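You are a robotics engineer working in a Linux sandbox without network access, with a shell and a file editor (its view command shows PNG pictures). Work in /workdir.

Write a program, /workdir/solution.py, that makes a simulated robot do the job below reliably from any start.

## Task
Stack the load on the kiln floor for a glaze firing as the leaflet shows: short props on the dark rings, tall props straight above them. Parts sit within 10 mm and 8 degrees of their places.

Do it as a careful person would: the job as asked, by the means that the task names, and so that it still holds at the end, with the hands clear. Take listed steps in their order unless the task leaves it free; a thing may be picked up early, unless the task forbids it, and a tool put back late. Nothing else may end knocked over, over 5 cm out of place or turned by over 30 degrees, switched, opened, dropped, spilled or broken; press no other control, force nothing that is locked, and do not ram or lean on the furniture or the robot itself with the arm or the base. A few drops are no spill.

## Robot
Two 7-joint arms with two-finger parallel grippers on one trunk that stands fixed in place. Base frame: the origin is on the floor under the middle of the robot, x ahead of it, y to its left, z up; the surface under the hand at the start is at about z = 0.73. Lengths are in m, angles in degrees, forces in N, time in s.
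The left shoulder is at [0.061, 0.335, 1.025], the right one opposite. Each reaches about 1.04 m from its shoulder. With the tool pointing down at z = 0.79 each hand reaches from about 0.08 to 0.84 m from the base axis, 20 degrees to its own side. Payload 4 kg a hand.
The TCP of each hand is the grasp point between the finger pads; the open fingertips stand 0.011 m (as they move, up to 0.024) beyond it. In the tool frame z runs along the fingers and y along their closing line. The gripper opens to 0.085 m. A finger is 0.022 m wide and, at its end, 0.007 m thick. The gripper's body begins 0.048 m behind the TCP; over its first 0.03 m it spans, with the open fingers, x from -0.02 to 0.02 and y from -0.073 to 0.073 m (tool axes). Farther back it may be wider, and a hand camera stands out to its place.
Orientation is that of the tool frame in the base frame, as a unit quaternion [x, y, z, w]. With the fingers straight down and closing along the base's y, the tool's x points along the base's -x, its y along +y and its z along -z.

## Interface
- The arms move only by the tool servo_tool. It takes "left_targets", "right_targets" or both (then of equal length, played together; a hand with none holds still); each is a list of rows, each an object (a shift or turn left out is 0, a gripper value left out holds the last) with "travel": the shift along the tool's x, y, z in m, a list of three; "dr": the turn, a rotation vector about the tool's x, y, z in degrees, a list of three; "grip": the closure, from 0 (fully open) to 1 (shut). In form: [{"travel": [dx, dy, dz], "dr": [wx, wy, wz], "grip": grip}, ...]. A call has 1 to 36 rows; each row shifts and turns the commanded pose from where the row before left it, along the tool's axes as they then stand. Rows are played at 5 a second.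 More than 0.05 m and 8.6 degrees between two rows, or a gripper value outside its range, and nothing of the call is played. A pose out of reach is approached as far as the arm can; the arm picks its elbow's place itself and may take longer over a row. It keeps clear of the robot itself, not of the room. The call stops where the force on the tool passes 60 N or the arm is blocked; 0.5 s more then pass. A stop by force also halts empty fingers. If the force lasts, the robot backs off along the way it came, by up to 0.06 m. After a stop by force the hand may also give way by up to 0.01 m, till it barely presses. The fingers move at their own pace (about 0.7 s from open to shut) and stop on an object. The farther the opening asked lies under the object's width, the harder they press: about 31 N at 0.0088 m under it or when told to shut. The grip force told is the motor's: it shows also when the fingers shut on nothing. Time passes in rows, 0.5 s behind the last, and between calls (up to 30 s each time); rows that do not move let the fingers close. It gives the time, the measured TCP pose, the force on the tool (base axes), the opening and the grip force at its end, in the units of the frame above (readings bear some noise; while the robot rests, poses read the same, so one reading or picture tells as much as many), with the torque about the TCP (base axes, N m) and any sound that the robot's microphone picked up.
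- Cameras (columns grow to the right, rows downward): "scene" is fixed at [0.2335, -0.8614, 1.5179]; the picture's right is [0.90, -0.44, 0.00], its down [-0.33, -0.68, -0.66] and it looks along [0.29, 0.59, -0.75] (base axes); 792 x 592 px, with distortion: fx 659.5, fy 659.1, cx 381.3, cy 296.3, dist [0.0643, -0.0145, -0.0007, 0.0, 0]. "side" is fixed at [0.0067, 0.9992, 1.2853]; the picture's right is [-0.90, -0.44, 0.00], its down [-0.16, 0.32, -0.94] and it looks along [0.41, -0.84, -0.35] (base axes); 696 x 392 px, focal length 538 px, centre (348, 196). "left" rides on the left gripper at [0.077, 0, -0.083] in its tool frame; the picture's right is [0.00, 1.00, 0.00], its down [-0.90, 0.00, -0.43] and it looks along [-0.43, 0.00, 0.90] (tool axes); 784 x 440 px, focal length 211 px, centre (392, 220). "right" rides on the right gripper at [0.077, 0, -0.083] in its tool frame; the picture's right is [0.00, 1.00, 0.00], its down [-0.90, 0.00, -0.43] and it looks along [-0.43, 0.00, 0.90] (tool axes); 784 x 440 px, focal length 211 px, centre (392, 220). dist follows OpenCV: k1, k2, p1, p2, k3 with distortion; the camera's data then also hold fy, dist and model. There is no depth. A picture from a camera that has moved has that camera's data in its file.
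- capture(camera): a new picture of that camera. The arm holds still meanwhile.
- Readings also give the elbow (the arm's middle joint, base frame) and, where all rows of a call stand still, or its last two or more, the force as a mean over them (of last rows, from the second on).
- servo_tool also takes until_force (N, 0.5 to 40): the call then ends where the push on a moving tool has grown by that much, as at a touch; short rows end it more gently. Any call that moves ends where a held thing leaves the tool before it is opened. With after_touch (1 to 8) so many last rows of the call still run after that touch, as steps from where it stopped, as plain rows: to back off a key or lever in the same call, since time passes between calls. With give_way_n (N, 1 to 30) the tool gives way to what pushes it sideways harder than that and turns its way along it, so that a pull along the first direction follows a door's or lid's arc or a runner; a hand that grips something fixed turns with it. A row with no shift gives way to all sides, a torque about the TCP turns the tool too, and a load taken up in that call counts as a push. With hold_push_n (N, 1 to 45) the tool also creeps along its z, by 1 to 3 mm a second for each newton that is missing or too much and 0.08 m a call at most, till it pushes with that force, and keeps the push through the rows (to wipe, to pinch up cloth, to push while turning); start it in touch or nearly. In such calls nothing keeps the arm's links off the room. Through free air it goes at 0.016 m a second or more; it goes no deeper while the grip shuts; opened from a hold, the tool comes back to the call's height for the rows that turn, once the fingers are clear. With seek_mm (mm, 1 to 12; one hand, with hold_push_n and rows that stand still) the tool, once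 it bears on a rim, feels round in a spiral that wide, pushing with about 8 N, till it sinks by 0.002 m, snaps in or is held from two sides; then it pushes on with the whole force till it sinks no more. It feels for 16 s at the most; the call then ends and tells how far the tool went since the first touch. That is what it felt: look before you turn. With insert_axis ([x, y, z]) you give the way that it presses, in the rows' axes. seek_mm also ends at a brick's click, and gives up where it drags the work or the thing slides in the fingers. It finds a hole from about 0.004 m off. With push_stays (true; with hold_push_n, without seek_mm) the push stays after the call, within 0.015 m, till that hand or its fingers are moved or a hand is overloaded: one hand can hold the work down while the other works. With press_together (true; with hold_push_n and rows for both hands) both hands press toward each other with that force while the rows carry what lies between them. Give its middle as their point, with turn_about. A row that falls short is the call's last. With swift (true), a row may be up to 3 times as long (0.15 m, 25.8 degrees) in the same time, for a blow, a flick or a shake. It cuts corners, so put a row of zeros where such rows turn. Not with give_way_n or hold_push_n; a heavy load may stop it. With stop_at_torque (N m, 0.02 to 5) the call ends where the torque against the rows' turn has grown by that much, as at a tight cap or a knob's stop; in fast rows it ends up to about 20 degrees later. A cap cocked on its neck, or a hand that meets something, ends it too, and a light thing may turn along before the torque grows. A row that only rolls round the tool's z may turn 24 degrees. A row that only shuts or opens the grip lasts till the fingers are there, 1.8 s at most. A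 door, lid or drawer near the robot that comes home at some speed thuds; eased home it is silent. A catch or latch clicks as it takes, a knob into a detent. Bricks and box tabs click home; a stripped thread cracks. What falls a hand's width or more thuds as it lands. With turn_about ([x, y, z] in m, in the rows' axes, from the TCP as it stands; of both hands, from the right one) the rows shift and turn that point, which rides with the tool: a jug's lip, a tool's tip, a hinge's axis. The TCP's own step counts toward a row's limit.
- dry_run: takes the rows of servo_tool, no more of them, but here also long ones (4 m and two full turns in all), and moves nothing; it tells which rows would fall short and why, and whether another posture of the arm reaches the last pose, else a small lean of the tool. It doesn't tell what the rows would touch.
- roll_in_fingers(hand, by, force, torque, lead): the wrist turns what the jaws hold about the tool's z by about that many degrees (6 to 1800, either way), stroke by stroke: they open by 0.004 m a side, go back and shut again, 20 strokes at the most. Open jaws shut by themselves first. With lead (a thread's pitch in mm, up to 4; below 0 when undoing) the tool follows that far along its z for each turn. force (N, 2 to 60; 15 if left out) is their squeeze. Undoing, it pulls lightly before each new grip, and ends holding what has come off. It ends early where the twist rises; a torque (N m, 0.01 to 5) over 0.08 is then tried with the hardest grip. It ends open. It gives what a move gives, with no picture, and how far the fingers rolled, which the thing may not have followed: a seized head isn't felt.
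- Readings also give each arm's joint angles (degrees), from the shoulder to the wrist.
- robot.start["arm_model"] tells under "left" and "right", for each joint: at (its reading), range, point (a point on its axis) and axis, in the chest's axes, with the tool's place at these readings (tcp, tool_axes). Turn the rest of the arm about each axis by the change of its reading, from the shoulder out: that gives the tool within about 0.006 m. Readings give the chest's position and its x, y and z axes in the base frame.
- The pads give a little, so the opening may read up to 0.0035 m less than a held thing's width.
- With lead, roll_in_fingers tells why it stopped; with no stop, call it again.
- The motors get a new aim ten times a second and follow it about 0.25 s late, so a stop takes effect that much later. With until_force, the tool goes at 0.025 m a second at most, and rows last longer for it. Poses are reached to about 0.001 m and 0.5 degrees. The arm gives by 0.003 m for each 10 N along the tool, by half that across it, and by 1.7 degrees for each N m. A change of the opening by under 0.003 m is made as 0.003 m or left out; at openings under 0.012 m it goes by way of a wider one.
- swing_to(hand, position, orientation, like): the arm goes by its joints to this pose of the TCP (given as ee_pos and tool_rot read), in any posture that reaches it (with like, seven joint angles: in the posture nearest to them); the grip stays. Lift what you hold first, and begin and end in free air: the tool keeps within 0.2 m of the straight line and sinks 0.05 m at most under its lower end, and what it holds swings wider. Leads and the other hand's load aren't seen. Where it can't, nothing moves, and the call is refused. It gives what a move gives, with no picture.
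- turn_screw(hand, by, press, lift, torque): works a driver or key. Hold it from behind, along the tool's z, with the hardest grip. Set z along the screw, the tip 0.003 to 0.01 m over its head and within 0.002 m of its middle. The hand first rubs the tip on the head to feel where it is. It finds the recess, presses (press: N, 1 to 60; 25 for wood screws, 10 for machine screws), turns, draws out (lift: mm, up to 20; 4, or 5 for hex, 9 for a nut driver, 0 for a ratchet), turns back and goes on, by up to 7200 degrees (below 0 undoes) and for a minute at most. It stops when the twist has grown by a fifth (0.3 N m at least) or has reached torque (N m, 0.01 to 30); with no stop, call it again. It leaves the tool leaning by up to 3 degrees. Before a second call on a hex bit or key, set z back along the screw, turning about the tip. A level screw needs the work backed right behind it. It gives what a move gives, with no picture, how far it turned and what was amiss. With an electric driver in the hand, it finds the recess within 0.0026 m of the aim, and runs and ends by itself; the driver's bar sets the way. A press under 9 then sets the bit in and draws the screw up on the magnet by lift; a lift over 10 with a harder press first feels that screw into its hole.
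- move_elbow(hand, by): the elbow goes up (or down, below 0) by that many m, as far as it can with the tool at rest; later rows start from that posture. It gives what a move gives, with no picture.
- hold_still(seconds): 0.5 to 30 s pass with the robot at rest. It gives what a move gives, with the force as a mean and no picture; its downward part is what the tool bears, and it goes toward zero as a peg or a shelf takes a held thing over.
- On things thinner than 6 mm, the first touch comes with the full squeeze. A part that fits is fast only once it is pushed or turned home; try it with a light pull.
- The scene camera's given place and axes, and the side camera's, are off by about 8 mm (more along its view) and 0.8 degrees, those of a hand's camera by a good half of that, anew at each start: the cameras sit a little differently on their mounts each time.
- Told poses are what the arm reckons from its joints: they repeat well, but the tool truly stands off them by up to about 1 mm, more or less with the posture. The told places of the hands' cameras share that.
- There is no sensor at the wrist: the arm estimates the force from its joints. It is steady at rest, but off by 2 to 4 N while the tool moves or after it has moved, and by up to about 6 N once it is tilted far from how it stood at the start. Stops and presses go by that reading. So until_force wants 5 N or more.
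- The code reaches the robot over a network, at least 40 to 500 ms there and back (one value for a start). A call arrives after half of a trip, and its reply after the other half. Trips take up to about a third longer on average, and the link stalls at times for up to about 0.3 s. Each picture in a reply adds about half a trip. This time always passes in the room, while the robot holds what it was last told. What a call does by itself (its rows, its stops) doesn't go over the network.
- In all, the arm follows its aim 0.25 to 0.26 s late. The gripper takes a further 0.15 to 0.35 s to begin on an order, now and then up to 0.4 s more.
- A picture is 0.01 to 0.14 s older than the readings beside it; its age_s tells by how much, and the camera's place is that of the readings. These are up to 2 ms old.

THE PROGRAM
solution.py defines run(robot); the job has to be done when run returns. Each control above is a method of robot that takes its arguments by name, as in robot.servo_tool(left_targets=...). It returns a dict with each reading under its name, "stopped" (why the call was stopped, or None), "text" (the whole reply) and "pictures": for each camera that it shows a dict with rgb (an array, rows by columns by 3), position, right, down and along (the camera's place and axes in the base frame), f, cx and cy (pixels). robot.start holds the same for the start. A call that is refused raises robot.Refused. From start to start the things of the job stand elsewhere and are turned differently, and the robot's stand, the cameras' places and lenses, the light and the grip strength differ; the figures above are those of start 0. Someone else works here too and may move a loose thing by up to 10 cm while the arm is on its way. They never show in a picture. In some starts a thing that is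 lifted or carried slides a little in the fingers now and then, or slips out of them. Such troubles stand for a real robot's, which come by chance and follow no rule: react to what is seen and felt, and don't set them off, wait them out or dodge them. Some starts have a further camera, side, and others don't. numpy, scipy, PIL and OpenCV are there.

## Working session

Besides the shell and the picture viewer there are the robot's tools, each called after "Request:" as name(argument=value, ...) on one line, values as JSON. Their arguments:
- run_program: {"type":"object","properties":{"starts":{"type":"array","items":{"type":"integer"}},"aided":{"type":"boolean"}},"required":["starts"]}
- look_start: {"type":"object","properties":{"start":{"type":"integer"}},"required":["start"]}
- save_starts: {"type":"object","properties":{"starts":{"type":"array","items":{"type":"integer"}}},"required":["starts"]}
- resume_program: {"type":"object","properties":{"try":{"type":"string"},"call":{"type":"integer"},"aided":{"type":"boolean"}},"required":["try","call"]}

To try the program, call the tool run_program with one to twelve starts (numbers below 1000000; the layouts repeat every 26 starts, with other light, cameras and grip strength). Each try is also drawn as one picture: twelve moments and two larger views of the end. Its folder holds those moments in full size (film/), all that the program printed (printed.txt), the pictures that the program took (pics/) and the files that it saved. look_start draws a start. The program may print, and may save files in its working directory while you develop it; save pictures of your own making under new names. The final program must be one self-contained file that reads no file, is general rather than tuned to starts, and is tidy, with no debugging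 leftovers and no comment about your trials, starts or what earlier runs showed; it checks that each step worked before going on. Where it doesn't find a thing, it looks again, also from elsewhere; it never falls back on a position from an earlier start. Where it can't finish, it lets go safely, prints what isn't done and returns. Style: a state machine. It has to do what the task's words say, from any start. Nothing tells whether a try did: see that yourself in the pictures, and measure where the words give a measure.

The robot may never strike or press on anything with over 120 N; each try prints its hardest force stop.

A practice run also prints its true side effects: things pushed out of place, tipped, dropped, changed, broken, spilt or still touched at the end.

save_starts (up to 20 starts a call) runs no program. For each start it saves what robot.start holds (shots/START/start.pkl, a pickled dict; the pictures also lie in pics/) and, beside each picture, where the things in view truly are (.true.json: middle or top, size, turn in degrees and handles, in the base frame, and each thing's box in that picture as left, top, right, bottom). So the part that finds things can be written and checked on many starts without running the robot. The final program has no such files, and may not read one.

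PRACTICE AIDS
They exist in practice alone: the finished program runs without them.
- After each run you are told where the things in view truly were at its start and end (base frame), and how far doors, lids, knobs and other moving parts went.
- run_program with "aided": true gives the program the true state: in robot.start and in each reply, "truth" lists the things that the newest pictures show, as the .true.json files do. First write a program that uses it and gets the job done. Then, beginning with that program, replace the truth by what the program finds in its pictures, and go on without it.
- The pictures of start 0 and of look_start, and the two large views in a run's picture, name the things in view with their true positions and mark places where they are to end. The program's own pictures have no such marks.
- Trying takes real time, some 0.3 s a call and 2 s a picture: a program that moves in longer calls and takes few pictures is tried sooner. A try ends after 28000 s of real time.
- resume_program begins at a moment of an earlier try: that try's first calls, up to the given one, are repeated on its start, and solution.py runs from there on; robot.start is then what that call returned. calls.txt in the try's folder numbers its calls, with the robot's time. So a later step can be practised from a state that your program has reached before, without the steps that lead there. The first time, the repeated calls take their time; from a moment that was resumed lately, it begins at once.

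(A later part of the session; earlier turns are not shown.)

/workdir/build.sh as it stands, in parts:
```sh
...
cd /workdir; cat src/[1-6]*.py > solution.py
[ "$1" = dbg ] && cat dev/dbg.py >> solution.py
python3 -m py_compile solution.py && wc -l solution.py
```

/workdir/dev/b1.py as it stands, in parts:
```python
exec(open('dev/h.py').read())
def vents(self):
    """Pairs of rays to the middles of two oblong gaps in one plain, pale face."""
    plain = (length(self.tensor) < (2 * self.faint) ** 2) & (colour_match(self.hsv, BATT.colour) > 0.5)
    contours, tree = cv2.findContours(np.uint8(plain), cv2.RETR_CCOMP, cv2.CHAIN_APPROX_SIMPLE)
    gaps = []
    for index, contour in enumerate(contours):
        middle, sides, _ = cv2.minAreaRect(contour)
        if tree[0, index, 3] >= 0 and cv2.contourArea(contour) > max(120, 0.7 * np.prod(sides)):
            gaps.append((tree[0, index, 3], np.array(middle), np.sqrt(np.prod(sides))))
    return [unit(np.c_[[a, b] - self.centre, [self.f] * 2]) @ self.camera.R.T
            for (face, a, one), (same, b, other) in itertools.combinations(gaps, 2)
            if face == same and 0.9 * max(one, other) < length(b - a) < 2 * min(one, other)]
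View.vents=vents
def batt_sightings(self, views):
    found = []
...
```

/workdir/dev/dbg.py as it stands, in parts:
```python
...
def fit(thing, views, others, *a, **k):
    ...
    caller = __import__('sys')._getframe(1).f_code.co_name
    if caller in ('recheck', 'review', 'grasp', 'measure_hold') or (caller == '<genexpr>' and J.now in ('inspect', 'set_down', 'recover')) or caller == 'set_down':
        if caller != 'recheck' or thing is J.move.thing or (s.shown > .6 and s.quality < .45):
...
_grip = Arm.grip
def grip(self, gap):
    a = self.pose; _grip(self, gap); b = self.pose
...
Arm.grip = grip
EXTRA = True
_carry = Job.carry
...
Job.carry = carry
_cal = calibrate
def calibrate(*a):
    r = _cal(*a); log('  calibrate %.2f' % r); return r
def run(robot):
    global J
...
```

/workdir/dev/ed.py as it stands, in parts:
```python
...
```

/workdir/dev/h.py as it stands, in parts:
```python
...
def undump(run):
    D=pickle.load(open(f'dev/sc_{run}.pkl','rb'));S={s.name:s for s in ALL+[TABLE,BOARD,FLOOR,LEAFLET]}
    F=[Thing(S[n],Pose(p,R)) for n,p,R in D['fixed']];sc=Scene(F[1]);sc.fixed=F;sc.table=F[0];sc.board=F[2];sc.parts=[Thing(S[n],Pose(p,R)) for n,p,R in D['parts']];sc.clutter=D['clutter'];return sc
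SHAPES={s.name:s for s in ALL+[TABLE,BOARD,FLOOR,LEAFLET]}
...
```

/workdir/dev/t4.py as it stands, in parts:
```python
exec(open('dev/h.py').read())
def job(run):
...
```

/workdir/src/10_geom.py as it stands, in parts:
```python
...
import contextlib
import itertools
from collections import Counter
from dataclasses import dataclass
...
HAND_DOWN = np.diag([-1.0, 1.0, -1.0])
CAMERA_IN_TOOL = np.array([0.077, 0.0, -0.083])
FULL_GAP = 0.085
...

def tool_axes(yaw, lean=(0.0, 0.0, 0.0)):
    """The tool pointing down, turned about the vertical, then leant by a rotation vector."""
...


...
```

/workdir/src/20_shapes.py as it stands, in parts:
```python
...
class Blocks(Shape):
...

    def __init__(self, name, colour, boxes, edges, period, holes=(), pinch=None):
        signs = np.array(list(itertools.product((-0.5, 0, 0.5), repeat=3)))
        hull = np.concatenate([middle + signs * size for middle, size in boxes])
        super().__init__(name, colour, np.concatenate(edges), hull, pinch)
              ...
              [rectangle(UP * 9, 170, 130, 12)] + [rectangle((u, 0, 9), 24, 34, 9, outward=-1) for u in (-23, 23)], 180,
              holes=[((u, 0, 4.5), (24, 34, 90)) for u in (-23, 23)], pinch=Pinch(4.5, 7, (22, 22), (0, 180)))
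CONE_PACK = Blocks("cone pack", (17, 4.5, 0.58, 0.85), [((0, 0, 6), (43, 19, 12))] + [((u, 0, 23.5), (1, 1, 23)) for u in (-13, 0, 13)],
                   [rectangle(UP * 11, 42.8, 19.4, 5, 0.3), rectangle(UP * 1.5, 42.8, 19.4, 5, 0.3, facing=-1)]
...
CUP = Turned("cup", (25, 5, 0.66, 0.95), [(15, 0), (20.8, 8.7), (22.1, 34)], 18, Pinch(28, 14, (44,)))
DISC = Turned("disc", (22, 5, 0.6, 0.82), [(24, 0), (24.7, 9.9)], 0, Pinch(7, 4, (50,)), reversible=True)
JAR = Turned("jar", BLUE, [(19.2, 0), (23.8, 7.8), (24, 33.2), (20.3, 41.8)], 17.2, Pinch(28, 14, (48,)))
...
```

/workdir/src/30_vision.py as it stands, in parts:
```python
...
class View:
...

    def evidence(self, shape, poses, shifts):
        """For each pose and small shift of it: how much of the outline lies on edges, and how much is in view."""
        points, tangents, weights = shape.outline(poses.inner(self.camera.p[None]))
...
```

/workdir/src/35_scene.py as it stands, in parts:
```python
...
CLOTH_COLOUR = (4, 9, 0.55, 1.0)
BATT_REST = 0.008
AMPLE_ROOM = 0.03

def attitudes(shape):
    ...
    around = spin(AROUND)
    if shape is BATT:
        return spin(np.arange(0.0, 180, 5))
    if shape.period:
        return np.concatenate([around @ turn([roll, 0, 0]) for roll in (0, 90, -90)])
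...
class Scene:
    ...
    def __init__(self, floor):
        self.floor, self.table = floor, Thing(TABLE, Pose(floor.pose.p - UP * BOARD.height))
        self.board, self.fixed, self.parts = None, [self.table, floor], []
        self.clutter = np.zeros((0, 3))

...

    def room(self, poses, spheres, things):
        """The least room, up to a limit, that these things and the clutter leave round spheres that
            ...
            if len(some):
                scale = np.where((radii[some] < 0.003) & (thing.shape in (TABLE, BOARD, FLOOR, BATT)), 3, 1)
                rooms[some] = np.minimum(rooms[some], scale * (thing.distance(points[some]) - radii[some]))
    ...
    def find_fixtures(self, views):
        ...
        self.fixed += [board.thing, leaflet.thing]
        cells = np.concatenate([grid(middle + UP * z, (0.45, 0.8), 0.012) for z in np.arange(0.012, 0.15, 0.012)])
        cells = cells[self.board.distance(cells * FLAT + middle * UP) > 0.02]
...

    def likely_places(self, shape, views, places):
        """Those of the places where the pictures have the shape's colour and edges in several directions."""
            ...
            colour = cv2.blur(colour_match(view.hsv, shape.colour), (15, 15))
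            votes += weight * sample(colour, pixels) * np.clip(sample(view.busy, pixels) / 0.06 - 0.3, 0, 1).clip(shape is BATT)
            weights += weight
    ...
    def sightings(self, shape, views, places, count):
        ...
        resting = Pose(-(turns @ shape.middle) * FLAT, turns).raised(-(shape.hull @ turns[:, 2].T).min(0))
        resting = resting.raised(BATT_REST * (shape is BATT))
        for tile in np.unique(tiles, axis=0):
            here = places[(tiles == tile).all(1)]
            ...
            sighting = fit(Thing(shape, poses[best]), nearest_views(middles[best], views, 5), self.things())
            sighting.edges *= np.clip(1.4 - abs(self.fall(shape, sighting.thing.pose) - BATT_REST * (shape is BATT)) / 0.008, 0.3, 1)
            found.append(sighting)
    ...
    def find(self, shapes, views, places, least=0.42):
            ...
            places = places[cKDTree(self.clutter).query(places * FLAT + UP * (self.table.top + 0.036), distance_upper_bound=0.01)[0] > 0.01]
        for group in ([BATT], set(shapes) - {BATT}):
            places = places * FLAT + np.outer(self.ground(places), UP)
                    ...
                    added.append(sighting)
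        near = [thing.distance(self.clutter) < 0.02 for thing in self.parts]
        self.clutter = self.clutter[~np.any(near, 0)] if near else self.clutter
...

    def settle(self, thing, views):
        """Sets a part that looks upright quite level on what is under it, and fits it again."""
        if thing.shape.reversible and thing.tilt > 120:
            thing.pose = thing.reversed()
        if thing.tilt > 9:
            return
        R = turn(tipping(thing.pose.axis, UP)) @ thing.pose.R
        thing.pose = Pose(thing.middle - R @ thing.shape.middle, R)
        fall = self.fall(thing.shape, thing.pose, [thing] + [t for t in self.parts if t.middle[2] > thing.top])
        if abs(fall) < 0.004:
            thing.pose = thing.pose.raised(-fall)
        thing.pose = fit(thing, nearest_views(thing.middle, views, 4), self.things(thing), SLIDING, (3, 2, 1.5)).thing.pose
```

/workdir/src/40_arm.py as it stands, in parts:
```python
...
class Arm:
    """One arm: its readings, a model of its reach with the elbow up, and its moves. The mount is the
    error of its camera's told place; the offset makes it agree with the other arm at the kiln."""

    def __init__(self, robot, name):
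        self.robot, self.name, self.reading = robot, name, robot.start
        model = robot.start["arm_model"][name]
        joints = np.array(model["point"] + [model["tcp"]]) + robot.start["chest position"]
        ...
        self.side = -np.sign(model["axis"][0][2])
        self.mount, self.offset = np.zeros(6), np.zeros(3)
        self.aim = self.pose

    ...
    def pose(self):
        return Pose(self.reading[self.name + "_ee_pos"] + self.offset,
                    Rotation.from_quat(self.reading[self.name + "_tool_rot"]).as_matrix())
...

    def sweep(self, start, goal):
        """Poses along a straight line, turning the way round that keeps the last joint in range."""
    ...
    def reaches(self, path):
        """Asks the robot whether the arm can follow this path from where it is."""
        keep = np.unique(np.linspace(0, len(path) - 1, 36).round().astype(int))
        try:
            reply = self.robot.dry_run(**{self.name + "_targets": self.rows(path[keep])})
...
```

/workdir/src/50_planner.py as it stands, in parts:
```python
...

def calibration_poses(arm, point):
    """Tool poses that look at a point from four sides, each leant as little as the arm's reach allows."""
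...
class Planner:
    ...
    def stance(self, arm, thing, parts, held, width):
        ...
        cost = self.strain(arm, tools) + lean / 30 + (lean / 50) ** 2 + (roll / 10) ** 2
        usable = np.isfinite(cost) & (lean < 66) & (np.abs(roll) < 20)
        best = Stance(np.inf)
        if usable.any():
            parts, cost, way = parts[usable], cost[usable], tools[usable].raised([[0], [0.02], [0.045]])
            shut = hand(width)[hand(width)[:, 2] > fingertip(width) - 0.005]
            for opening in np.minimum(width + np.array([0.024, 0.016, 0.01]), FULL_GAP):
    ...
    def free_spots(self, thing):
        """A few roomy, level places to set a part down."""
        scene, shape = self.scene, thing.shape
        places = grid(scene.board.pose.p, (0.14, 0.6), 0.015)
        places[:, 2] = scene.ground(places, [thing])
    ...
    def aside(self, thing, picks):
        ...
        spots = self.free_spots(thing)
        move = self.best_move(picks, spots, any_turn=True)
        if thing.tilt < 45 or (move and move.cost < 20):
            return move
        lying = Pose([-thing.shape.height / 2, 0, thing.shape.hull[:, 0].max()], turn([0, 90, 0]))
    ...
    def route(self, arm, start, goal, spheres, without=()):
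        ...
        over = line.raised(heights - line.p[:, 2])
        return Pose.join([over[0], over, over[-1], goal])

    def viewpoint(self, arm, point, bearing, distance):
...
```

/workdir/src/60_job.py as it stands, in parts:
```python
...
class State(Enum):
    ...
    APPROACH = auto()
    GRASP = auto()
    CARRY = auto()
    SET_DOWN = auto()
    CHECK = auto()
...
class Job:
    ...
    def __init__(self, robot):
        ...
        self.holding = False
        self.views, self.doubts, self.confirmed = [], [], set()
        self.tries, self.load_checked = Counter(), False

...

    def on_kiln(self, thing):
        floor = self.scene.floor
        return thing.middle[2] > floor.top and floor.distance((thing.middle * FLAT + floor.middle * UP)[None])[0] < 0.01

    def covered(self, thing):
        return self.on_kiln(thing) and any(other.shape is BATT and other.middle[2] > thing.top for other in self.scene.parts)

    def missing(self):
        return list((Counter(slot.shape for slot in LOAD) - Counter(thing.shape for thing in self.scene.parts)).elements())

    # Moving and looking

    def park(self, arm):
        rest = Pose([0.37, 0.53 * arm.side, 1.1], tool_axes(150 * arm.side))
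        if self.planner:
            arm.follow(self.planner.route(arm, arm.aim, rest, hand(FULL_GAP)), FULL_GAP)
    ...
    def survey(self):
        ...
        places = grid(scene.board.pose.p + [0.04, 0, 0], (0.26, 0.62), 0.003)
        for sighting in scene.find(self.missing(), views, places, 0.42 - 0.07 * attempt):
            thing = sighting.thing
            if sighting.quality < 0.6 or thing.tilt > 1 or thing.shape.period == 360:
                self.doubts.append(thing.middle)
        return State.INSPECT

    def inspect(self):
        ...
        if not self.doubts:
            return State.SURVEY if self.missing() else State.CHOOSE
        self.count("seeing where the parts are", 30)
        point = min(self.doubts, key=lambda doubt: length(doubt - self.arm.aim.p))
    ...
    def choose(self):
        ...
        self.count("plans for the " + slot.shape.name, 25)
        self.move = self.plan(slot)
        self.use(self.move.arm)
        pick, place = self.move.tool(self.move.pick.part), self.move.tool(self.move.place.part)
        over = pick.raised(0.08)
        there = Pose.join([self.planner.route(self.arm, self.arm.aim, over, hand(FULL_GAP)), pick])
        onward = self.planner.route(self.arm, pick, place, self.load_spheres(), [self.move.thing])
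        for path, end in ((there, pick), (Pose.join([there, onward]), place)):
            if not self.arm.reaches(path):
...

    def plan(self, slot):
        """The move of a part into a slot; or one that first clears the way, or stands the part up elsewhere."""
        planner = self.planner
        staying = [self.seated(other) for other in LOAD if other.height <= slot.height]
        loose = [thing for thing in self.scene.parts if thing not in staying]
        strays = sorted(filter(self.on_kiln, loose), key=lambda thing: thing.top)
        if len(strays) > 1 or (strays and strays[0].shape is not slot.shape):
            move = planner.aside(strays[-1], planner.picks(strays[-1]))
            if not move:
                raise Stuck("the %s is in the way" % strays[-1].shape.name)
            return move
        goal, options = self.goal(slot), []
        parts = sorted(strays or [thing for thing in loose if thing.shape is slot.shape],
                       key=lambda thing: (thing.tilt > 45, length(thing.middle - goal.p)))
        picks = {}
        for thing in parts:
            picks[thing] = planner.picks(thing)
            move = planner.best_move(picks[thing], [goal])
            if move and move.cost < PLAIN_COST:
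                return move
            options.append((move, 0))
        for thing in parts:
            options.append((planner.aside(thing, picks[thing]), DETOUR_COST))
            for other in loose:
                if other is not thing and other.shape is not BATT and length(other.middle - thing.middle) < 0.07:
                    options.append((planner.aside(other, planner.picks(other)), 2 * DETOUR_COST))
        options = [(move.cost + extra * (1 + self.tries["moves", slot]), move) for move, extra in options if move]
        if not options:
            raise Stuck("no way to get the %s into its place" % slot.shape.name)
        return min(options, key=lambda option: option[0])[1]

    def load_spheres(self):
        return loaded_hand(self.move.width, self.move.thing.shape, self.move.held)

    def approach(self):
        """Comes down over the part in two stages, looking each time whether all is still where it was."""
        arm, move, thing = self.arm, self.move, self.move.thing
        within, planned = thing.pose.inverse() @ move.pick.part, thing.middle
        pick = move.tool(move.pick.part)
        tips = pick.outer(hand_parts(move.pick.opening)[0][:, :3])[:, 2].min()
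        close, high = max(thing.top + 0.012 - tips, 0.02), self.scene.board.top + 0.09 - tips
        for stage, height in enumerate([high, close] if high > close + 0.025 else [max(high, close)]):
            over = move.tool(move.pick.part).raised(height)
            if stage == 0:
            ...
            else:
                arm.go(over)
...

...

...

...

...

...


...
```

```bash
cd /workdir; cp -r src /tmp/src_014; python3 - <<'E'
import pickle
d=pickle.load(open('shots/3/start.pkl','rb'));print(d['arm_model']['left']['range'])
exec(open('dev/ed.py').read())
sub(10,"CAMERA_IN_TOOL = np.array([0.077, 0.0, -0.083])","CAMERA_IN_TOOL = np.array([0.0769, 0.0, -0.083])")
# shapes
sub(20,'''    def __init__(self, name, colour, boxes, edges, period, holes=(), pinch=None):
        signs = np.array(list(itertools.product((-0.5, 0, 0.5), repeat=3)))
''','''    def __init__(self, name, colour, boxes, edges, period, holes=(), pinch=None, hull_steps=3):
        steps = np.linspace(-0.5, 0.5, hull_steps)
        signs = np.array(list(itertools.product(steps, steps, (-0.5, 0.5))))
''')
sub(20,'''              holes=[((u, 0, 4.5), (24, 34, 90)) for u in (-23, 23)], pinch=Pinch(4.5, 7, (22, 22), (0, 180)))
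''','''              holes=[((u, 0, 4.5), (24, 34, 90)) for u in (-23, 23)], pinch=Pinch(4.5, 10, (22, 22), (0, 180)), hull_steps=11)
BATTENS = Blocks("battens", None, [((u, 0, 4), (12, 119, 8)) for u in (-59.5, 59.5)],
                 [rectangle((u, 0, 8), 12, 119, 12) for u in (-59.5, 59.5)], 180)
''')
sub(20,"Pinch(7, 4, (50,))","Pinch(7, 4.6, (50,))")
# vision
sub(30,'''    def evidence(self, shape, poses, shifts):
        """For each pose and small''','''    def vents(self):
        """Pairs of rays to the middles of two oblong gaps in one plain, pale face."""
        plain = (length(self.tensor) < (2 * self.faint) ** 2) & (colour_match(self.hsv, BATT.colour) > 0.5)
        contours, tree = cv2.findContours(np.uint8(plain), cv2.RETR_CCOMP, cv2.CHAIN_APPROX_SIMPLE)
        gaps = []
        for index, contour in enumerate(contours):
            middle, sides, _ = cv2.minAreaRect(contour)
            if tree[0, index, 3] >= 0 and cv2.contourArea(contour) > max(120, 0.7 * np.prod(sides)):
                gaps.append((tree[0, index, 3], np.r_[middle - self.centre, self.f], np.sqrt(np.prod(sides))))
        return [unit(np.array([a, b])) @ self.camera.R.T for (face, a, one), (same, b, other) in itertools.combinations(gaps, 2)
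                if face == same and 0.9 * max(one, other) < length(b - a) < 2 * min(one, other)]

    def evidence(self, shape, poses, shifts):
        """For each pose and small''')
# scene
sub(35,"BATT_REST = 0.008\n","VENT_SPACING = 0.046\n")
sub(35,'''    if shape is BATT:
        return spin(np.arange(0.0, 180, 5))
''','')
sub(35,'''        self.board, self.fixed, self.parts = None, [self.table, floor], []
''','''        self.board, self.fixed, self.parts = None, [self.table, floor], []
''')
sub(35,'''    def room(self, poses, spheres, things):''','''    def over(self, thing):
        """The parts that reach into a thing or lie over it."""
        column = [Thing(thing.shape, thing.pose.raised(height)) for height in np.arange(0.005, 0.2, 0.005)]
        return [other for other in self.parts if other is not thing and other.middle[2] > thing.pose.outer(thing.shape.hull)[:, 2].min()
                and max(overlap(raised, other) for raised in column) > 0.002]

    def room(self, poses, spheres, things):''')
sub(35,"(thing.shape in (TABLE, BOARD, FLOOR, BATT)), 3, 1)","(thing.shape in (TABLE, BOARD, FLOOR, BATT)), 5, 1)")
between(35,"        cells = np.concatenate([grid(middle + UP * z","    def likely_places",'''        cells = grid(middle, (0.45, 0.8), 0.012)
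        cells = cells[self.board.distance(cells) > 0.02] + np.outer(np.arange(0.012, 0.14, 0.012), UP)[:, None]
        seen = np.array([view.sees(cells) for view in views])
        red = [colour_match(sample(view.hsv, view.project(cells)[0], cv2.INTER_NEAREST), CLOTH_COLOUR) for view in views]
        cells = cells[np.logical_and.accumulate((seen.sum(0) > 2) & ((seen * red).sum(0) > 0.7 * seen.sum(0)))]
        self.clutter = cells[cKDTree(cells).query_ball_point(cells, 0.05, return_length=True) > 45]
        return True

    def batt_sightings(self, views, places):
        """Fits of batts over these places, at any height and tilt, each begun from two vents in one view."""
        found, rolls = [], turn(np.outer(np.arange(-48, 49, 6), [1, 0, 0]))
        for view in views:
            for a, b in view.vents():
                b = np.outer(1 + length(b - a) * np.tan(np.radians(np.arange(-60, 61, 6))), b)
                middles = view.camera.p + (a + b) / 2 * VENT_SPACING / length(b - a)[:, None]
                turns = (turn(tipping((b - a) * FLAT, b - a)) @ spin(heading(b - a)))[:, None] @ rolls
                poses = Pose.join([Pose(middles[:, None] - turns[..., 2] * BATT.height, turns)])
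                for pose in poses[np.argsort(-evidence(BATT, poses, np.zeros((1, 3)), [view])[:, 0])[:2]]:
                    guess = fit(Thing(BATT, pose), [view], self.things(), FREE, (8, 5, 3, 2))
                    if guess.quality > 0.35 and length((places - guess.thing.middle) * FLAT).min() < 0.03:
                        found.append(fit(guess.thing, nearest_views(guess.thing.middle, views, 5), self.things(), FREE, (8, 5, 3, 2, 1.5)))
        return found

''')
sub(35," / 0.06 - 0.3, 0, 1).clip(shape is BATT)"," / 0.06 - 0.3, 0, 1)")
sub(35,"        resting = resting.raised(BATT_REST * (shape is BATT))\n","")
sub(35,"abs(self.fall(shape, sighting.thing.pose) - BATT_REST * (shape is BATT)) / 0.008","abs(self.fall(shape, sighting.thing.pose)) / 0.008")
between(35,"        for group in ([BATT], set(shapes) - {BATT}):","        near = [thing.distance(self.clutter)",'''
        def accept(found):
            for sighting in sorted(found, key=lambda s: -s.quality):
                thing = sighting.thing
                if (thing.shape in shapes and sighting.quality > least and sighting.shown > 1.2
                        and all(overlap(thing, other) < 0.007 for other in self.things())):
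                    shapes.remove(thing.shape)
                    self.parts.append(thing)
                    self.settle(thing, views)
                    added.append(sighting)

        if BATT in shapes:
            accept(self.batt_sightings(views, places))
        places = places * FLAT + np.outer(self.ground(places), UP)
        accept([sighting for shape in set(shapes) - {BATT}
                for sighting in self.sightings(shape, views, places, 4 + 4 * shapes.count(shape))])
''')
between(35,"    def settle(self, thing, views):",None,'''    def settle(self, thing, views):
        """Sets a part that looks upright quite level on what is under it, and fits it again.
        A batt that lies a little over the board does so on battens."""
        if thing.shape.reversible and thing.tilt > 120:
            thing.pose = thing.reversed()
        if thing.tilt > (2 if thing.shape is BATT else 9):
            return
        R = turn(tipping(thing.pose.axis, UP)) @ thing.pose.R
        thing.pose = Pose(thing.middle - R @ thing.shape.middle, R)
        under = Thing(BATTENS, thing.pose.raised(self.board.top - thing.pose.p[2]))
        if (thing.shape is BATT and abs(thing.pose.p[2] - under.top) < 0.004
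                and all(length(other.middle - under.middle) > 0.17 for other in self.fixed if other.shape is BATTENS)):
            self.fixed.append(under)
        fall = self.fall(thing.shape, thing.pose, [thing] + [t for t in self.parts if t.middle[2] > thing.top])
        if abs(fall) < 0.004:
            thing.pose = thing.pose.raised(-fall)
        thing.pose = fit(thing, nearest_views(thing.middle, views, 4), self.things(thing), SLIDING, (3, 2, 1.5)).thing.pose
''')
# arm
sub(40,'''    error of its camera's told place; the offset makes it agree with the other arm at the kiln."""''','''    error of its camera's told place. The bias makes the tool's readings agree with that place, and
    the offset makes both agree with the other arm at the kiln."""''')
sub(40,'''        self.mount, self.offset = np.zeros(6), np.zeros(3)
''','''        self.mount, self.bias, self.offset = np.zeros(6), np.zeros(3), np.zeros(3)
        self.bias = robot.start["pictures"][name]["position"] - self.pose.outer(CAMERA_IN_TOOL)[0]
''')
sub(40,'''"_ee_pos"] + self.offset,''','''"_ee_pos"] + self.bias + self.offset,''')
sub(40,'''    def sweep(self, start, goal):''','''    def drawn_in(self, poses):
        """These poses, brought nearer where the arm would have to stretch too far."""
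        span = poses.p - self.hand * poses.axis - self.shoulder
        most = np.sqrt(np.maximum((0.992 * (self.upper + self.fore)) ** 2 - span[..., 2] ** 2, 0))
        return poses.shifted(unit(span * FLAT) * np.minimum(most - length(span * FLAT), 0)[..., None])

    def sweep(self, start, goal):''')
sub(40,'''        keep = np.unique(np.linspace(0, len(path) - 1, 36).round().astype(int))
''','''        keep = np.union1d(np.linspace(0, len(path) - 1, 26).round().astype(int), np.argsort(self.ease(path))[:10])
''')
sub(40,'''    def grip(self, gap):''','''    def rise(self, height, way=UP):
        """Draws the hand up, as far as the arm gets."""
        try:
            self.follow(self.drawn_in(self.aim.shifted(np.outer(stairs(0, height), way))))
        except Halted:
            if self.reading["stopped"]:
                raise

    def grip(self, gap):''')
sub(10,'''def tool_axes(''','''def stairs(start, end):
    """Even steps of 35 mm at the most, to an end."""
    return np.linspace(start, end, int(abs(end - start) / 0.035) + 2)[1:]


def tool_axes(''')
# planner
sub(50,'''def calibration_poses(''','''def way_out(shape, part, tool):
    """The direction, as near to upward as may be, in which open fingers slide off a part."""
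    closing = tool.R[..., 1]
    return part.axis if shape is BATT else unit(UP - closing * closing[..., 2:])


def calibration_poses(''')
sub(50,"(np.abs(roll) < 20)","(np.abs(roll) < 45)")
sub(50,'''            parts, cost, way = parts[usable], cost[usable], tools[usable].raised([[0], [0.02], [0.045]])
''','''            parts, tools, cost = parts[usable], tools[usable], cost[usable]
            way = tools.shifted(np.multiply.outer([0, 0.02, 0.045], way_out(thing.shape, parts, tools)))
''')
sub(50,'''        """A few roomy, level places to set a part down."""
        scene, shape = self.scene, thing.shape
''','''        """A few roomy, level places to set a part down; for a batt, on battens."""
        scene, shape = self.scene, thing.shape
        if shape is BATT:
            rests = [other.pose.raised(BATTENS.height) for other in scene.fixed if other.shape is BATTENS]
            return [rest for rest in rests if set(scene.over(Thing(BATT, rest.raised(-BATTENS.height)))) <= {thing}]
''')
sub(50,'''        move = self.best_move(picks, spots, any_turn=True)
        if thing.tilt < 45 or (move and move.cost < 20):
''','''        move = self.best_move(picks, spots, any_turn=thing.shape is not BATT)
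        if thing.tilt < 45 or thing.shape is BATT or (move and move.cost < 20):
''')
sub(50,'''        return Pose.join([over[0], over, over[-1], goal])
''','''        up, down = start.raised(stairs(0, heights[0] - start.p[2])), goal.raised(stairs(heights[-1] - goal.p[2], 0))
        return Pose.join([arm.drawn_in(Pose.join([up, over[1:], down[:-1]])), goal])
''')
E
grep -n "over\[0\], over" -r /tmp/src_014
```

```text
[[-175.0, 175.0], [-126.0, 126.0], [-175.0, 175.0], [2.0, 145.0], [-175.0, 175.0], [-117.0, 117.0], [-175.0, 175.0]]
/tmp/src_014/50_planner.py:192:        return Pose.join([over[0], over, over[-1], goal])
```

```bash
cd /workdir; python3 - <<'E'
exec(open('dev/ed.py').read())
sub(50,"Pose.join([up, over[1:], down[:-1]])","Pose.join([up, over, over[-1], down[:-1]])")
sub(60,"    GRASP = auto()\n","    GRASP = auto()\n    LIFT = auto()\n")
sub(60,'''        self.views, self.doubts, self.confirmed = [], [], set()
''','''        self.views, self.doubts, self.confirmed, self.lost = [], [], set(), []
''')
between(60,"    def on_kiln(self, thing):","    def missing(self):",'''    def on_kiln(self, thing):
        floor, hull = self.scene.floor, thing.pose.outer(thing.shape.hull)
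        return thing.top > floor.top and floor.distance(hull * FLAT + floor.middle * UP).min() < -0.002

    def covered(self, thing):
        """Whether a part is out of sight under a batt that lies level on its props."""
        batts = [self.part_in(slot, 0.02) for slot in LOAD if slot.shape is BATT]
        return self.on_kiln(thing) and any(batt and batt.tilt < 2 and batt.middle[2] > thing.top for batt in batts)

    def uppermost(self, thing):
        """The part that has to go first to free this one, which may be itself."""
        higher = [other for other in self.scene.over(thing) if other.middle[2] > thing.middle[2] + 0.003]
        return self.uppermost(max(higher, key=lambda other: other.top)) if higher else thing

''')
sub(60,'''        for sighting in scene.find(self.missing(), views, places, 0.42 - 0.07 * attempt):
            thing = sighting.thing
            if sighting.quality < 0.6 or thing.tilt > 1 or thing.shape.period == 360:
                self.doubts.append(thing.middle)
''','''        for sighting in scene.find(self.missing(), views, places, 0.42 - 0.07 * attempt):
            thing = sighting.thing
            if sighting.quality < 0.6 or thing.tilt > 1 or thing.shape.period == 360:
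                self.doubts.append(thing.middle)
        self.lost = self.missing() if attempt else []
''')
sub(60,"            return State.SURVEY if self.missing() else State.CHOOSE\n","            return State.SURVEY if Counter(self.missing()) - Counter(self.lost) else State.CHOOSE\n")
sub(60,'''        self.move = self.plan(slot)
        self.use(self.move.arm)
''','''        move = self.plan(slot)
        if not move:
            return State.SURVEY
        self.move = move
        self.use(move.arm)
''')
sub(60,'''        pick, place = self.move.tool(self.move.pick.part), self.move.tool(self.move.place.part)
''','''        pick, place = move.tool(move.pick.part), move.tool(move.place.part)
''')
sub(60,"self.load_spheres(), [self.move.thing])\n        for path","self.load_spheres(), [move.thing])\n        for path")
between(60,"    def plan(self, slot):","    def load_spheres(self):",'''    def plan(self, slot):
        """The move of a part into a slot; or one that first clears the way, or stands the part up
        elsewhere. Strays on the kiln are moved before all else. None if the part is yet to be found."""
        scene, planner, goal = self.scene, self.planner, self.goal(slot)
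        staying = [self.seated(other) for other in LOAD if other.height <= slot.height]
        loose = [thing for thing in scene.parts if thing not in staying]
        strays = list(filter(self.on_kiln, loose))
        parts = sorted((thing for thing in strays or loose if thing.shape is slot.shape),
                       key=lambda thing: (thing.tilt > 45, length(thing.middle - goal.p)))
        in_the_way = strays if slot.shape is BATT else scene.over(Thing(slot.shape, goal))
        options, picks = [], functools.cache(planner.picks)
        for thing in parts:
            fallen = thing.shape is BATT and strays and (thing.tilt > 2 or thing is not self.part_in(slot, 0.02))
            if set(in_the_way) <= {thing} and self.uppermost(thing) is thing and not fallen:
                move = planner.best_move(picks(thing), [goal])
                if move and move.cost < PLAIN_COST:
                    return move
                options.append((move, 0))
        hiding = [thing for thing in loose if thing.shape is BATT and thing.tilt > 2]
        for thing in dict.fromkeys(map(self.uppermost, in_the_way or strays or parts or hiding)):
            move = planner.aside(thing, picks(thing))
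            options.append((move, DETOUR_COST))
            for other in scene.parts if not move or move.cost > PLAIN_COST or not strays else ():
                if other is not thing and 0 < -overlap(thing, other, 0.04) < 0.04 and self.uppermost(other) is other:
                    options.append((planner.aside(other, picks(other)), (2 + (other in staying)) * DETOUR_COST))
        if not options:
            return None
        options = [(move.cost + extra * (1 + self.tries["moves", slot]), move) for move, extra in options if move]
        if not options:
            raise Stuck("no way to get the %s into its place" % slot.shape.name)
        return min(options, key=lambda option: option[0])[1]

''')
sub(60,"if other is not thing and 0 < -overlap(thing, other, 0.04) < 0.04 and self.uppermost(other) is other:","if (other is not thing and other.shape is not BATT and self.uppermost(other) is other\n                        and length(other.middle - thing.middle) < 0.075):")
sub(10,"import itertools\n","import functools\nimport itertools\n")
between(60,"    def approach(self):","    def measure_hold(self):",'''    def approach(self):
        """Comes down over the part in two stages, looking each time whether all is still where it was."""
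        arm, move, thing = self.arm, self.move, self.move.thing
        within, planned = thing.pose.inverse() @ move.pick.part, thing.middle
        pick = move.tool(move.pick.part)
        way = way_out(thing.shape, move.pick.part, pick)
        tips = pick.outer(hand_parts(move.pick.opening)[0][:, :3])[:, 2].min()
        close, high = np.clip(thing.top + 0.012 - tips, 0.02, 0.06), self.scene.board.top + 0.09 - tips
        for stage, height in enumerate([high, close] if high > close + 0.025 else [max(high, close)]):
            over = move.tool(move.pick.part).shifted(way * close + UP * (height - close))
            if stage == 0:
                arm.follow(self.planner.route(arm, arm.aim, over, hand(move.pick.opening), [thing]), move.pick.opening)
            else:
                arm.go(over)
            self.recheck(self.look(), thing)
            if self.doubts:
                return State.INSPECT
            move.pick.part = thing.pose @ within
            if length(thing.middle - planned) > 0.006:
                return State.CHOOSE
        return State.GRASP

    def grasp(self):
        """Goes down round the part, looks that it is between the fingers, and closes them."""
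        arm, move, thing = self.arm, self.move, self.move.thing
        self.count("moves", 12)
        pick = move.tool(move.pick.part)
        way = way_out(thing.shape, move.pick.part, pick)
        arm.follow(Pose.join([pick.shifted(way * dot(arm.aim.p - pick.p, way)), pick]), until_force=TOUCH)
        sighting = fit(thing, [self.look()], self.scene.things(thing), SLIDING)
        if sighting.quality < 0.3 or length(sighting.thing.middle - thing.middle) > 0.006:
            raise Halted("the %s isn't between the fingers" % thing.shape.name)
        arm.grip(0)
        if not self.grips():
            raise Halted("the fingers didn't close on the %s" % thing.shape.name)
        off = (sighting.thing.middle - Thing(thing.shape, arm.pose @ move.held).middle) @ arm.pose.R
        move.held = move.held.shifted(off * [1, 0, 1])
        self.holding, self.load_checked = True, False
        if thing.shape is BATT and self.missing():
            self.doubts.append(thing.middle)
        return State.LIFT

    def lift(self):
        """Lifts the part a little and looks that it stays put in the fingers. If it doesn't, it is
        set back, to be taken afresh."""
        arm, move, held = self.arm, self.move, self.move.held
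        arm.rise(0.015)
        self.measure_hold()
        if length(move.held.p - held.p) > 0.003 and self.tries["sliding", self.slot] < 2:
            self.count("sliding", 2)
            move.place = Stance(0.0, move.pick.part.raised(SET_DOWN_GAP), move.pick.opening)
            return State.SET_DOWN
        return State.CARRY

    def carry(self):
        arm, move = self.arm, self.move
        path = self.planner.route(arm, arm.aim, move.tool(move.place.part).raised(0.02), self.load_spheres(), [move.thing])
        arm.follow(path)
        return State.SET_DOWN

''')
sub(60,'''        arm, move, view = self.arm, self.move, self.look()
        expected''','''        if not self.grips():
            raise Halted("the %s has slipped out" % self.move.thing.shape.name)
        arm, move, view = self.arm, self.move, self.look()
        expected''')
sub(60,"        self.arm.go(self.arm.aim.raised(0.07))\n","        self.arm.rise(0.07)\n")
between(60,"    def recover(self):","def run(robot):",'''    def recover(self):
        """After a halt: finds another way for a part that is still held, or draws back and looks."""
        self.count("getting past a halt", 10)
        arm, move, scene = self.arm, self.move, self.scene
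        if not self.planner:
            return State.MAKE_ROOM
        self.doubts.append(arm.pose.p * FLAT + UP * (scene.ground(arm.pose.p[None], [move.thing] if move else [])[0] + 0.02))
        if self.holding and self.grips():
            self.planner.failures.append((arm, move.tool(move.place.part)))
            arm.rise(0.02)
            self.measure_hold()
            other = self.planner.aside(move.thing, [move])
            move.place = other.place if other else Stance(0.0, move.pick.part.raised(SET_DOWN_GAP), move.pick.opening)
            return State.CARRY
        if self.holding:
            self.holding = False
            scene.parts.remove(move.thing)
        else:
            self.planner.failures.append((arm, arm.pose))
        if move and arm.gap < move.pick.opening - 0.003:
            arm.grip(move.pick.opening)
        arm.rise(0.08)
        return State.INSPECT

    def finish(self):
        """Sets down whatever is still held and takes the hands clear."""
        arm, move = self.arm, self.move
        if self.holding:
            with contextlib.suppress(Halted):
                back = move.tool(move.pick.part).raised(0.015)
                arm.follow(self.planner.route(arm, arm.aim, back, self.load_spheres(), [move.thing]))
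            with contextlib.suppress(Halted):
                arm.go(arm.aim.raised(-self.scene.fall(move.thing.shape, arm.aim @ move.held, [move.thing])), until_force=TOUCH)
            arm.grip(move.pick.opening)
            move.thing.pose = arm.pose @ move.held
            arm.rise(0.08)
        if arm:
            self.park(arm)
        return State.DONE


''')
s=open('dev/dbg.py').read()
i=s.index('EXTRA = True');j=s.index('_cal = calibrate')
s=s[:i]+'''_mh = Job.measure_hold
def measure_hold(self):
    m = self.move; e = Thing(m.thing.shape, self.arm.pose @ m.held); h = m.held
    v = _mh(self)
    log('  hold expected' + terr(e), '| change', mm(m.thing.middle - e.middle), '%.0f' % h.twist_to(m.held), '| now' + terr(m.thing))
    return v
Job.measure_hold = measure_hold
DROPS = {}
_follow = Arm.follow
def follow(self, path, gap=None, **o):
    if J.now == 'carry' and DROPS:
        J.carries = getattr(J, 'carries', 0) + 1
        if J.carries in DROPS:
            _follow(self, path[:max(1, int(len(path) * DROPS[J.carries]))]); self.grip(self.gap + .012); self.grip(0); log('  TEST DROP', J.move.thing.shape.name, mm(self.pose.p)); print('test drop', J.move.thing.shape.name)
            raise Halted('test drop')
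    _follow(self, path, gap, **o)
Arm.follow = follow
'''+s[j:]
s=s.replace("if caller in ('recheck', 'review', 'grasp', 'measure_hold') or (caller == '<genexpr>' and J.now in ('inspect', 'set_down', 'recover'))","if caller in ('recheck', 'review', 'grasp', 'measure_hold') or (caller == '<genexpr>' and J.now in ('inspect',))")
open('dev/dbg.py','w').write(s)
s=open('dev/h.py').read().replace("ALL+[TABLE,BOARD,FLOOR,LEAFLET]}\nclass","ALL+[TABLE,BOARD,FLOOR,LEAFLET,BATTENS]}\nclass").replace("S={s.name:s for s in ALL+[TABLE,BOARD,FLOOR,LEAFLET]}","S={s.name:s for s in ALL+[TABLE,BOARD,FLOOR,LEAFLET,BATTENS]}")
open('dev/h.py','w').write(s)
E
./build.sh dbg; OMP_NUM_THREADS=1 timeout 560 python3 dev/t4.py 2>&1 | cut -c1-200
```

```text
1802 solution.py
008_start1 True clutter 636 t 1 13 missing [] minq cone pack:0.52/0.64 short prop:0.55/0.80 short prop:0.55/0.76
    tall kiln prop [0.268, -0.188, 0.77] err [-1.2 -2.3  0.9] tilt 0/0 yaw 0 q 0.58/0.95
    tall kiln prop [0.245, -0.382, 0.761] err [-0.4 -2.4  0.9] tilt 0/0 yaw 0 q 0.63/0.99
    tall kiln prop [0.25, -0.14, 0.77] err [-1.4 -2.5  0.9] tilt 0/0 yaw 0 q 0.63/0.94
    vented kiln batt [0.455, -0.155, 0.751] err [2.00e-01 5.09e+02 1.40e+00] tilt 0/0 yaw 1 q 0.66/0.84
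    salt dish [0.33, 0.483, 0.752] err [-3.6  0.   1.2] tilt 174/0 yaw 0 q 0.67/0.92
    salt dish [0.209, 0.46, 0.752] err [-0.9 -2.2  0.8] tilt 0/0 yaw 0 q 0.69/1.00
    cone pack [0.215, 0.341, 0.756] err [ 427.2 -852.9  -15.3] tilt 95/0 yaw 173 q 0.52/0.64
008_start3 True clutter 468 t 1 13 missing [] minq cone pack:0.61/0.51 tall prop:0.59/0.97 cup:0.61/0.93
    short kiln prop [0.254, 0.172, 0.76] err [-2.3  1.5  1. ] tilt 0/0 yaw 0 q 0.70/0.94
    tall kiln prop [0.24, -0.488, 0.743] err [-0.3 -2.4  0.7] tilt 90/90 yaw 0 q 0.64/0.95
    vented kiln batt [0.455, -0.305, 0.751] err [ -1.4 510.2   1.5] tilt 0/0 yaw -0 q 0.70/0.86
    small tumbler [0.43, -0.496, 0.749] err [-0.9 -2.7  1.1] tilt 87/88 yaw 0 q 0.80/0.80
    cone pack [0.25, 0.12, 0.756] err [-1.9  1.4  1.5] tilt 0/0 yaw 0 q 0.61/0.51
012_start2 True clutter 42 t 1 14 missing [] minq cone pack:0.54/0.53 vase:0.61/0.97 cup:0.63/0.93
    vented kiln batt [0.605, -0.305, 0.751] err [-3.000e-01  5.102e+02  1.400e+00] tilt 0/0 yaw -0 q 0.83/0.83
012_start4 True clutter 631 t 2 12 missing [] minq cone pack:0.51/0.75 lid:0.70/1.00 short prop:0.72/0.94
    vented kiln batt [0.455, 0.205, 0.751] err [   0.6 -509.5    1.3] tilt 0/0 yaw -0 q 0.73/0.83
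    cone pack [0.238, 0.112, 0.756] err [ 396.2 -734.3  -12.9] tilt 88/0 yaw -176 q 0.51/0.75
012_start6 True clutter 168 t 2 13 missing [] minq cone pack:0.59/0.52 cup:0.62/0.95 tall prop:0.64/0.88
    vented kiln batt [0.605, 0.155, 0.751] err [   0.7 -506.6    0.9] tilt 0/0 yaw -0 q 0.77/0.88
    tall kiln prop [0.596, -0.549, 0.761] err [0.1 2.9 0.4] tilt 0/0 yaw 0 q 0.67/0.95
    tall kiln prop [0.531, -0.548, 0.743] err [-0.4  3.4  0.1] tilt 90/90 yaw 0 q 0.64/0.88
    tall kiln prop [0.479, -0.447, 0.77] err [0.6 3.9 0.4] tilt 0/0 yaw 0 q 0.72/0.93
    vented kiln batt [0.605, -0.355, 0.751] err [0.7 3.4 0.9] tilt 0/0 yaw -0 q 0.77/0.88
    small tumbler [0.524, -0.624, 0.755] err [-0.5  2.8  0.3] tilt 0/0 yaw 0 q 0.71/0.92
    small tumbler [0.403, -0.416, 0.764] err [0.4 4.  0.3] tilt 0/0 yaw 0 q 0.71/0.94
    egg cup [0.469, -0.298, 0.76] err [-0.   3.3  0.3] tilt 0/0 yaw 0 q 0.77/0.88
012_start8 True clutter 552 t 1 14 missing [] minq cone pack:0.58/0.65 vase:0.69/0.96 short prop:0.76/0.98
    vented kiln batt [0.605, 0.355, 0.751] err [   2.1 -509.6    1.8] tilt 0/0 yaw 0 q 0.76/0.83
    vented kiln batt [0.605, -0.155, 0.751] err [2.1 0.3 1.4] tilt 0/0 yaw 0 q 0.76/0.83
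    small tumbler [0.405, -0.36, 0.755] err [ 2.3 -0.7  1.2] tilt 0/0 yaw 0 q 0.77/0.94
    small tumbler [0.496, -0.393, 0.755] err [2.4 0.2 1.2] tilt 0/0 yaw 0 q 0.81/0.91
012_start9 True clutter 277 t 2 13 missing [] minq cone pack:0.57/0.62 tall prop:0.58/0.96 vase:0.64/0.99
    vented kiln batt [0.555, -0.305, 0.751] err [-4.000e-01  5.095e+02  1.700e+00] tilt 0/0 yaw -0 q 0.78/0.85
012_start11 True clutter 81 t 1 14 missing [] minq cone pack:0.61/0.56 tall prop:0.62/0.93 tall prop:0.66/0.96
    tall kiln prop [0.316, -0.403, 0.761] err [ 2.9 -0.8  1.3] tilt 0/0 yaw 0 q 0.66/0.96
    tall kiln prop [0.319, -0.217, 0.77] err [ 2.2 -1.   1.3] tilt 0/0 yaw 0 q 0.74/0.92
    tall kiln prop [0.369, -0.401, 0.743] err [ 2.9 -0.2  1.2] tilt 89/90 yaw 0 q 0.62/0.93
    vented kiln batt [0.505, -0.205, 0.751] err [ -0.  508.7   1.8] tilt 0/0 yaw -0 q 0.77/0.83
    small tumbler [0.503, -0.417, 0.755] err [ 2.4 -1.1  1.2] tilt 0/0 yaw 0 q 0.68/0.81
    egg cup [0.38, -0.155, 0.76] err [ 2.2 -0.2  1.2] tilt 0/0 yaw 0 q 0.72/0.84
012_start13 True clutter 306 t 2 14 missing ['tall prop'] minq cone pack:0.46/0.74 tall prop:0.60/0.96 vase:0.64/0.89
    tall kiln prop [0.641, -0.223, 0.743] err [-113.9 -169.6   19.4] tilt 0/90 yaw 0 q 0.60/0.96
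    vented kiln batt [0.505, -0.205, 0.751] err [-4.000e-01  5.095e+02  1.900e+00] tilt 0/0 yaw -0 q 0.77/0.82
    cone pack [0.269, -0.007, 0.756] err [ 420.4 -532.7  -13.1] tilt 86/0 yaw -65 q 0.46/0.74
012_start15 True clutter 380 t 1 13 missing [] minq cone pack:0.56/0.62 short prop:0.64/0.85 tall prop:0.70/0.97
    vented kiln batt [0.606, 0.307, 0.751] err [   4.7 -509.8    1.1] tilt 0/0 yaw 1 q 0.80/0.87
012_start16 True clutter 313 t 1 14 missing [] minq cone pack:0.59/0.47 vase:0.66/0.95 short prop:0.70/0.92
    vented kiln batt [0.505, -0.255, 0.751] err [-5.000e-01  5.094e+02  1.900e+00] tilt 0/0 yaw -0 q 0.80/0.83
012_start20 True clutter 414 t 2 13 missing [] minq cone pack:0.67/0.50 vase:0.68/0.97 cup:0.75/0.92
    vented kiln batt [0.555, -0.155, 0.751] err [3.000e-01 5.109e+02 1.000e-01] tilt 0/0 yaw 0 q 0.83/0.81
```

```bash
cd /workdir; cat > dev/c1.py <<'E'
exec(open('dev/h.py').read())
ims=[]
for run in ['008_start1','008_start3','012_start2','012_start6','012_start11','012_start15']:
    T,V,fl=loadcal(run);views=[v for v in V if v.tag in('sur','first')];sc=undump(run);middle=sc.table.pose.p
    cells = grid(middle, (0.45, 0.8), 0.012)
    cells = cells[sc.board.distance(cells) > 0.02] + np.outer(np.arange(0.012, 0.14, 0.012), UP)[:, None]
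    seen = np.array([view.sees(cells) for view in views])
    red = np.array([colour_match(sample(view.hsv, view.project(cells)[0], cv2.INTER_NEAREST), CLOTH_COLOUR) for view in views])
    full=eval(sys.argv[1])
    C=cells[full];C=C[cKDTree(C).query_ball_point(C,.05,return_length=True)>45]
    v=min([v for v in views if v.arm.name=='right'],key=lambda v:length(v.camera.p-C.mean(0)))
    im=v.rgb[:,:,::-1].copy()
    c0=C.mean(0);k=1100;x1,y1=c0[0]+.19,c0[1]+.22
    o=ortho([v],.75,x1-.38,x1,y1-.38,y1,k)[:415,:415].copy()
    for p in C[np.argsort(C[:,2])]:
        c=cv2.applyColorMap(np.uint8([[min(255,(p[2]-.73)/.15*255)]]),cv2.COLORMAP_JET)[0,0].tolist()
        cv2.circle(o,(int((y1-p[1])*k),int((x1-p[0])*k)),3,c,-1)
    ims.append(o);print(run,len(C),sample(v.hsv,v.project(C[C[:,2]<.76])[0],cv2.INTER_NEAREST).mean(0))
sheet(ims,3)
E
OMP_NUM_THREADS=1 python3 dev/c1.py "np.logical_and.accumulate((seen.sum(0) > 1) & ((seen * red).sum(0) > 0.7 * seen.sum(0)))"
```

```text
008_start1 1265 [13.145844   0.6903764]
008_start3 824 [12.748128    0.67851174]
012_start2 900 [12.562234    0.68653226]
012_start6 1064 [13.037695   0.6587968]
012_start11 798 [12.442649   0.6761395]
012_start15 926 [12.526449   0.6872541]
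```

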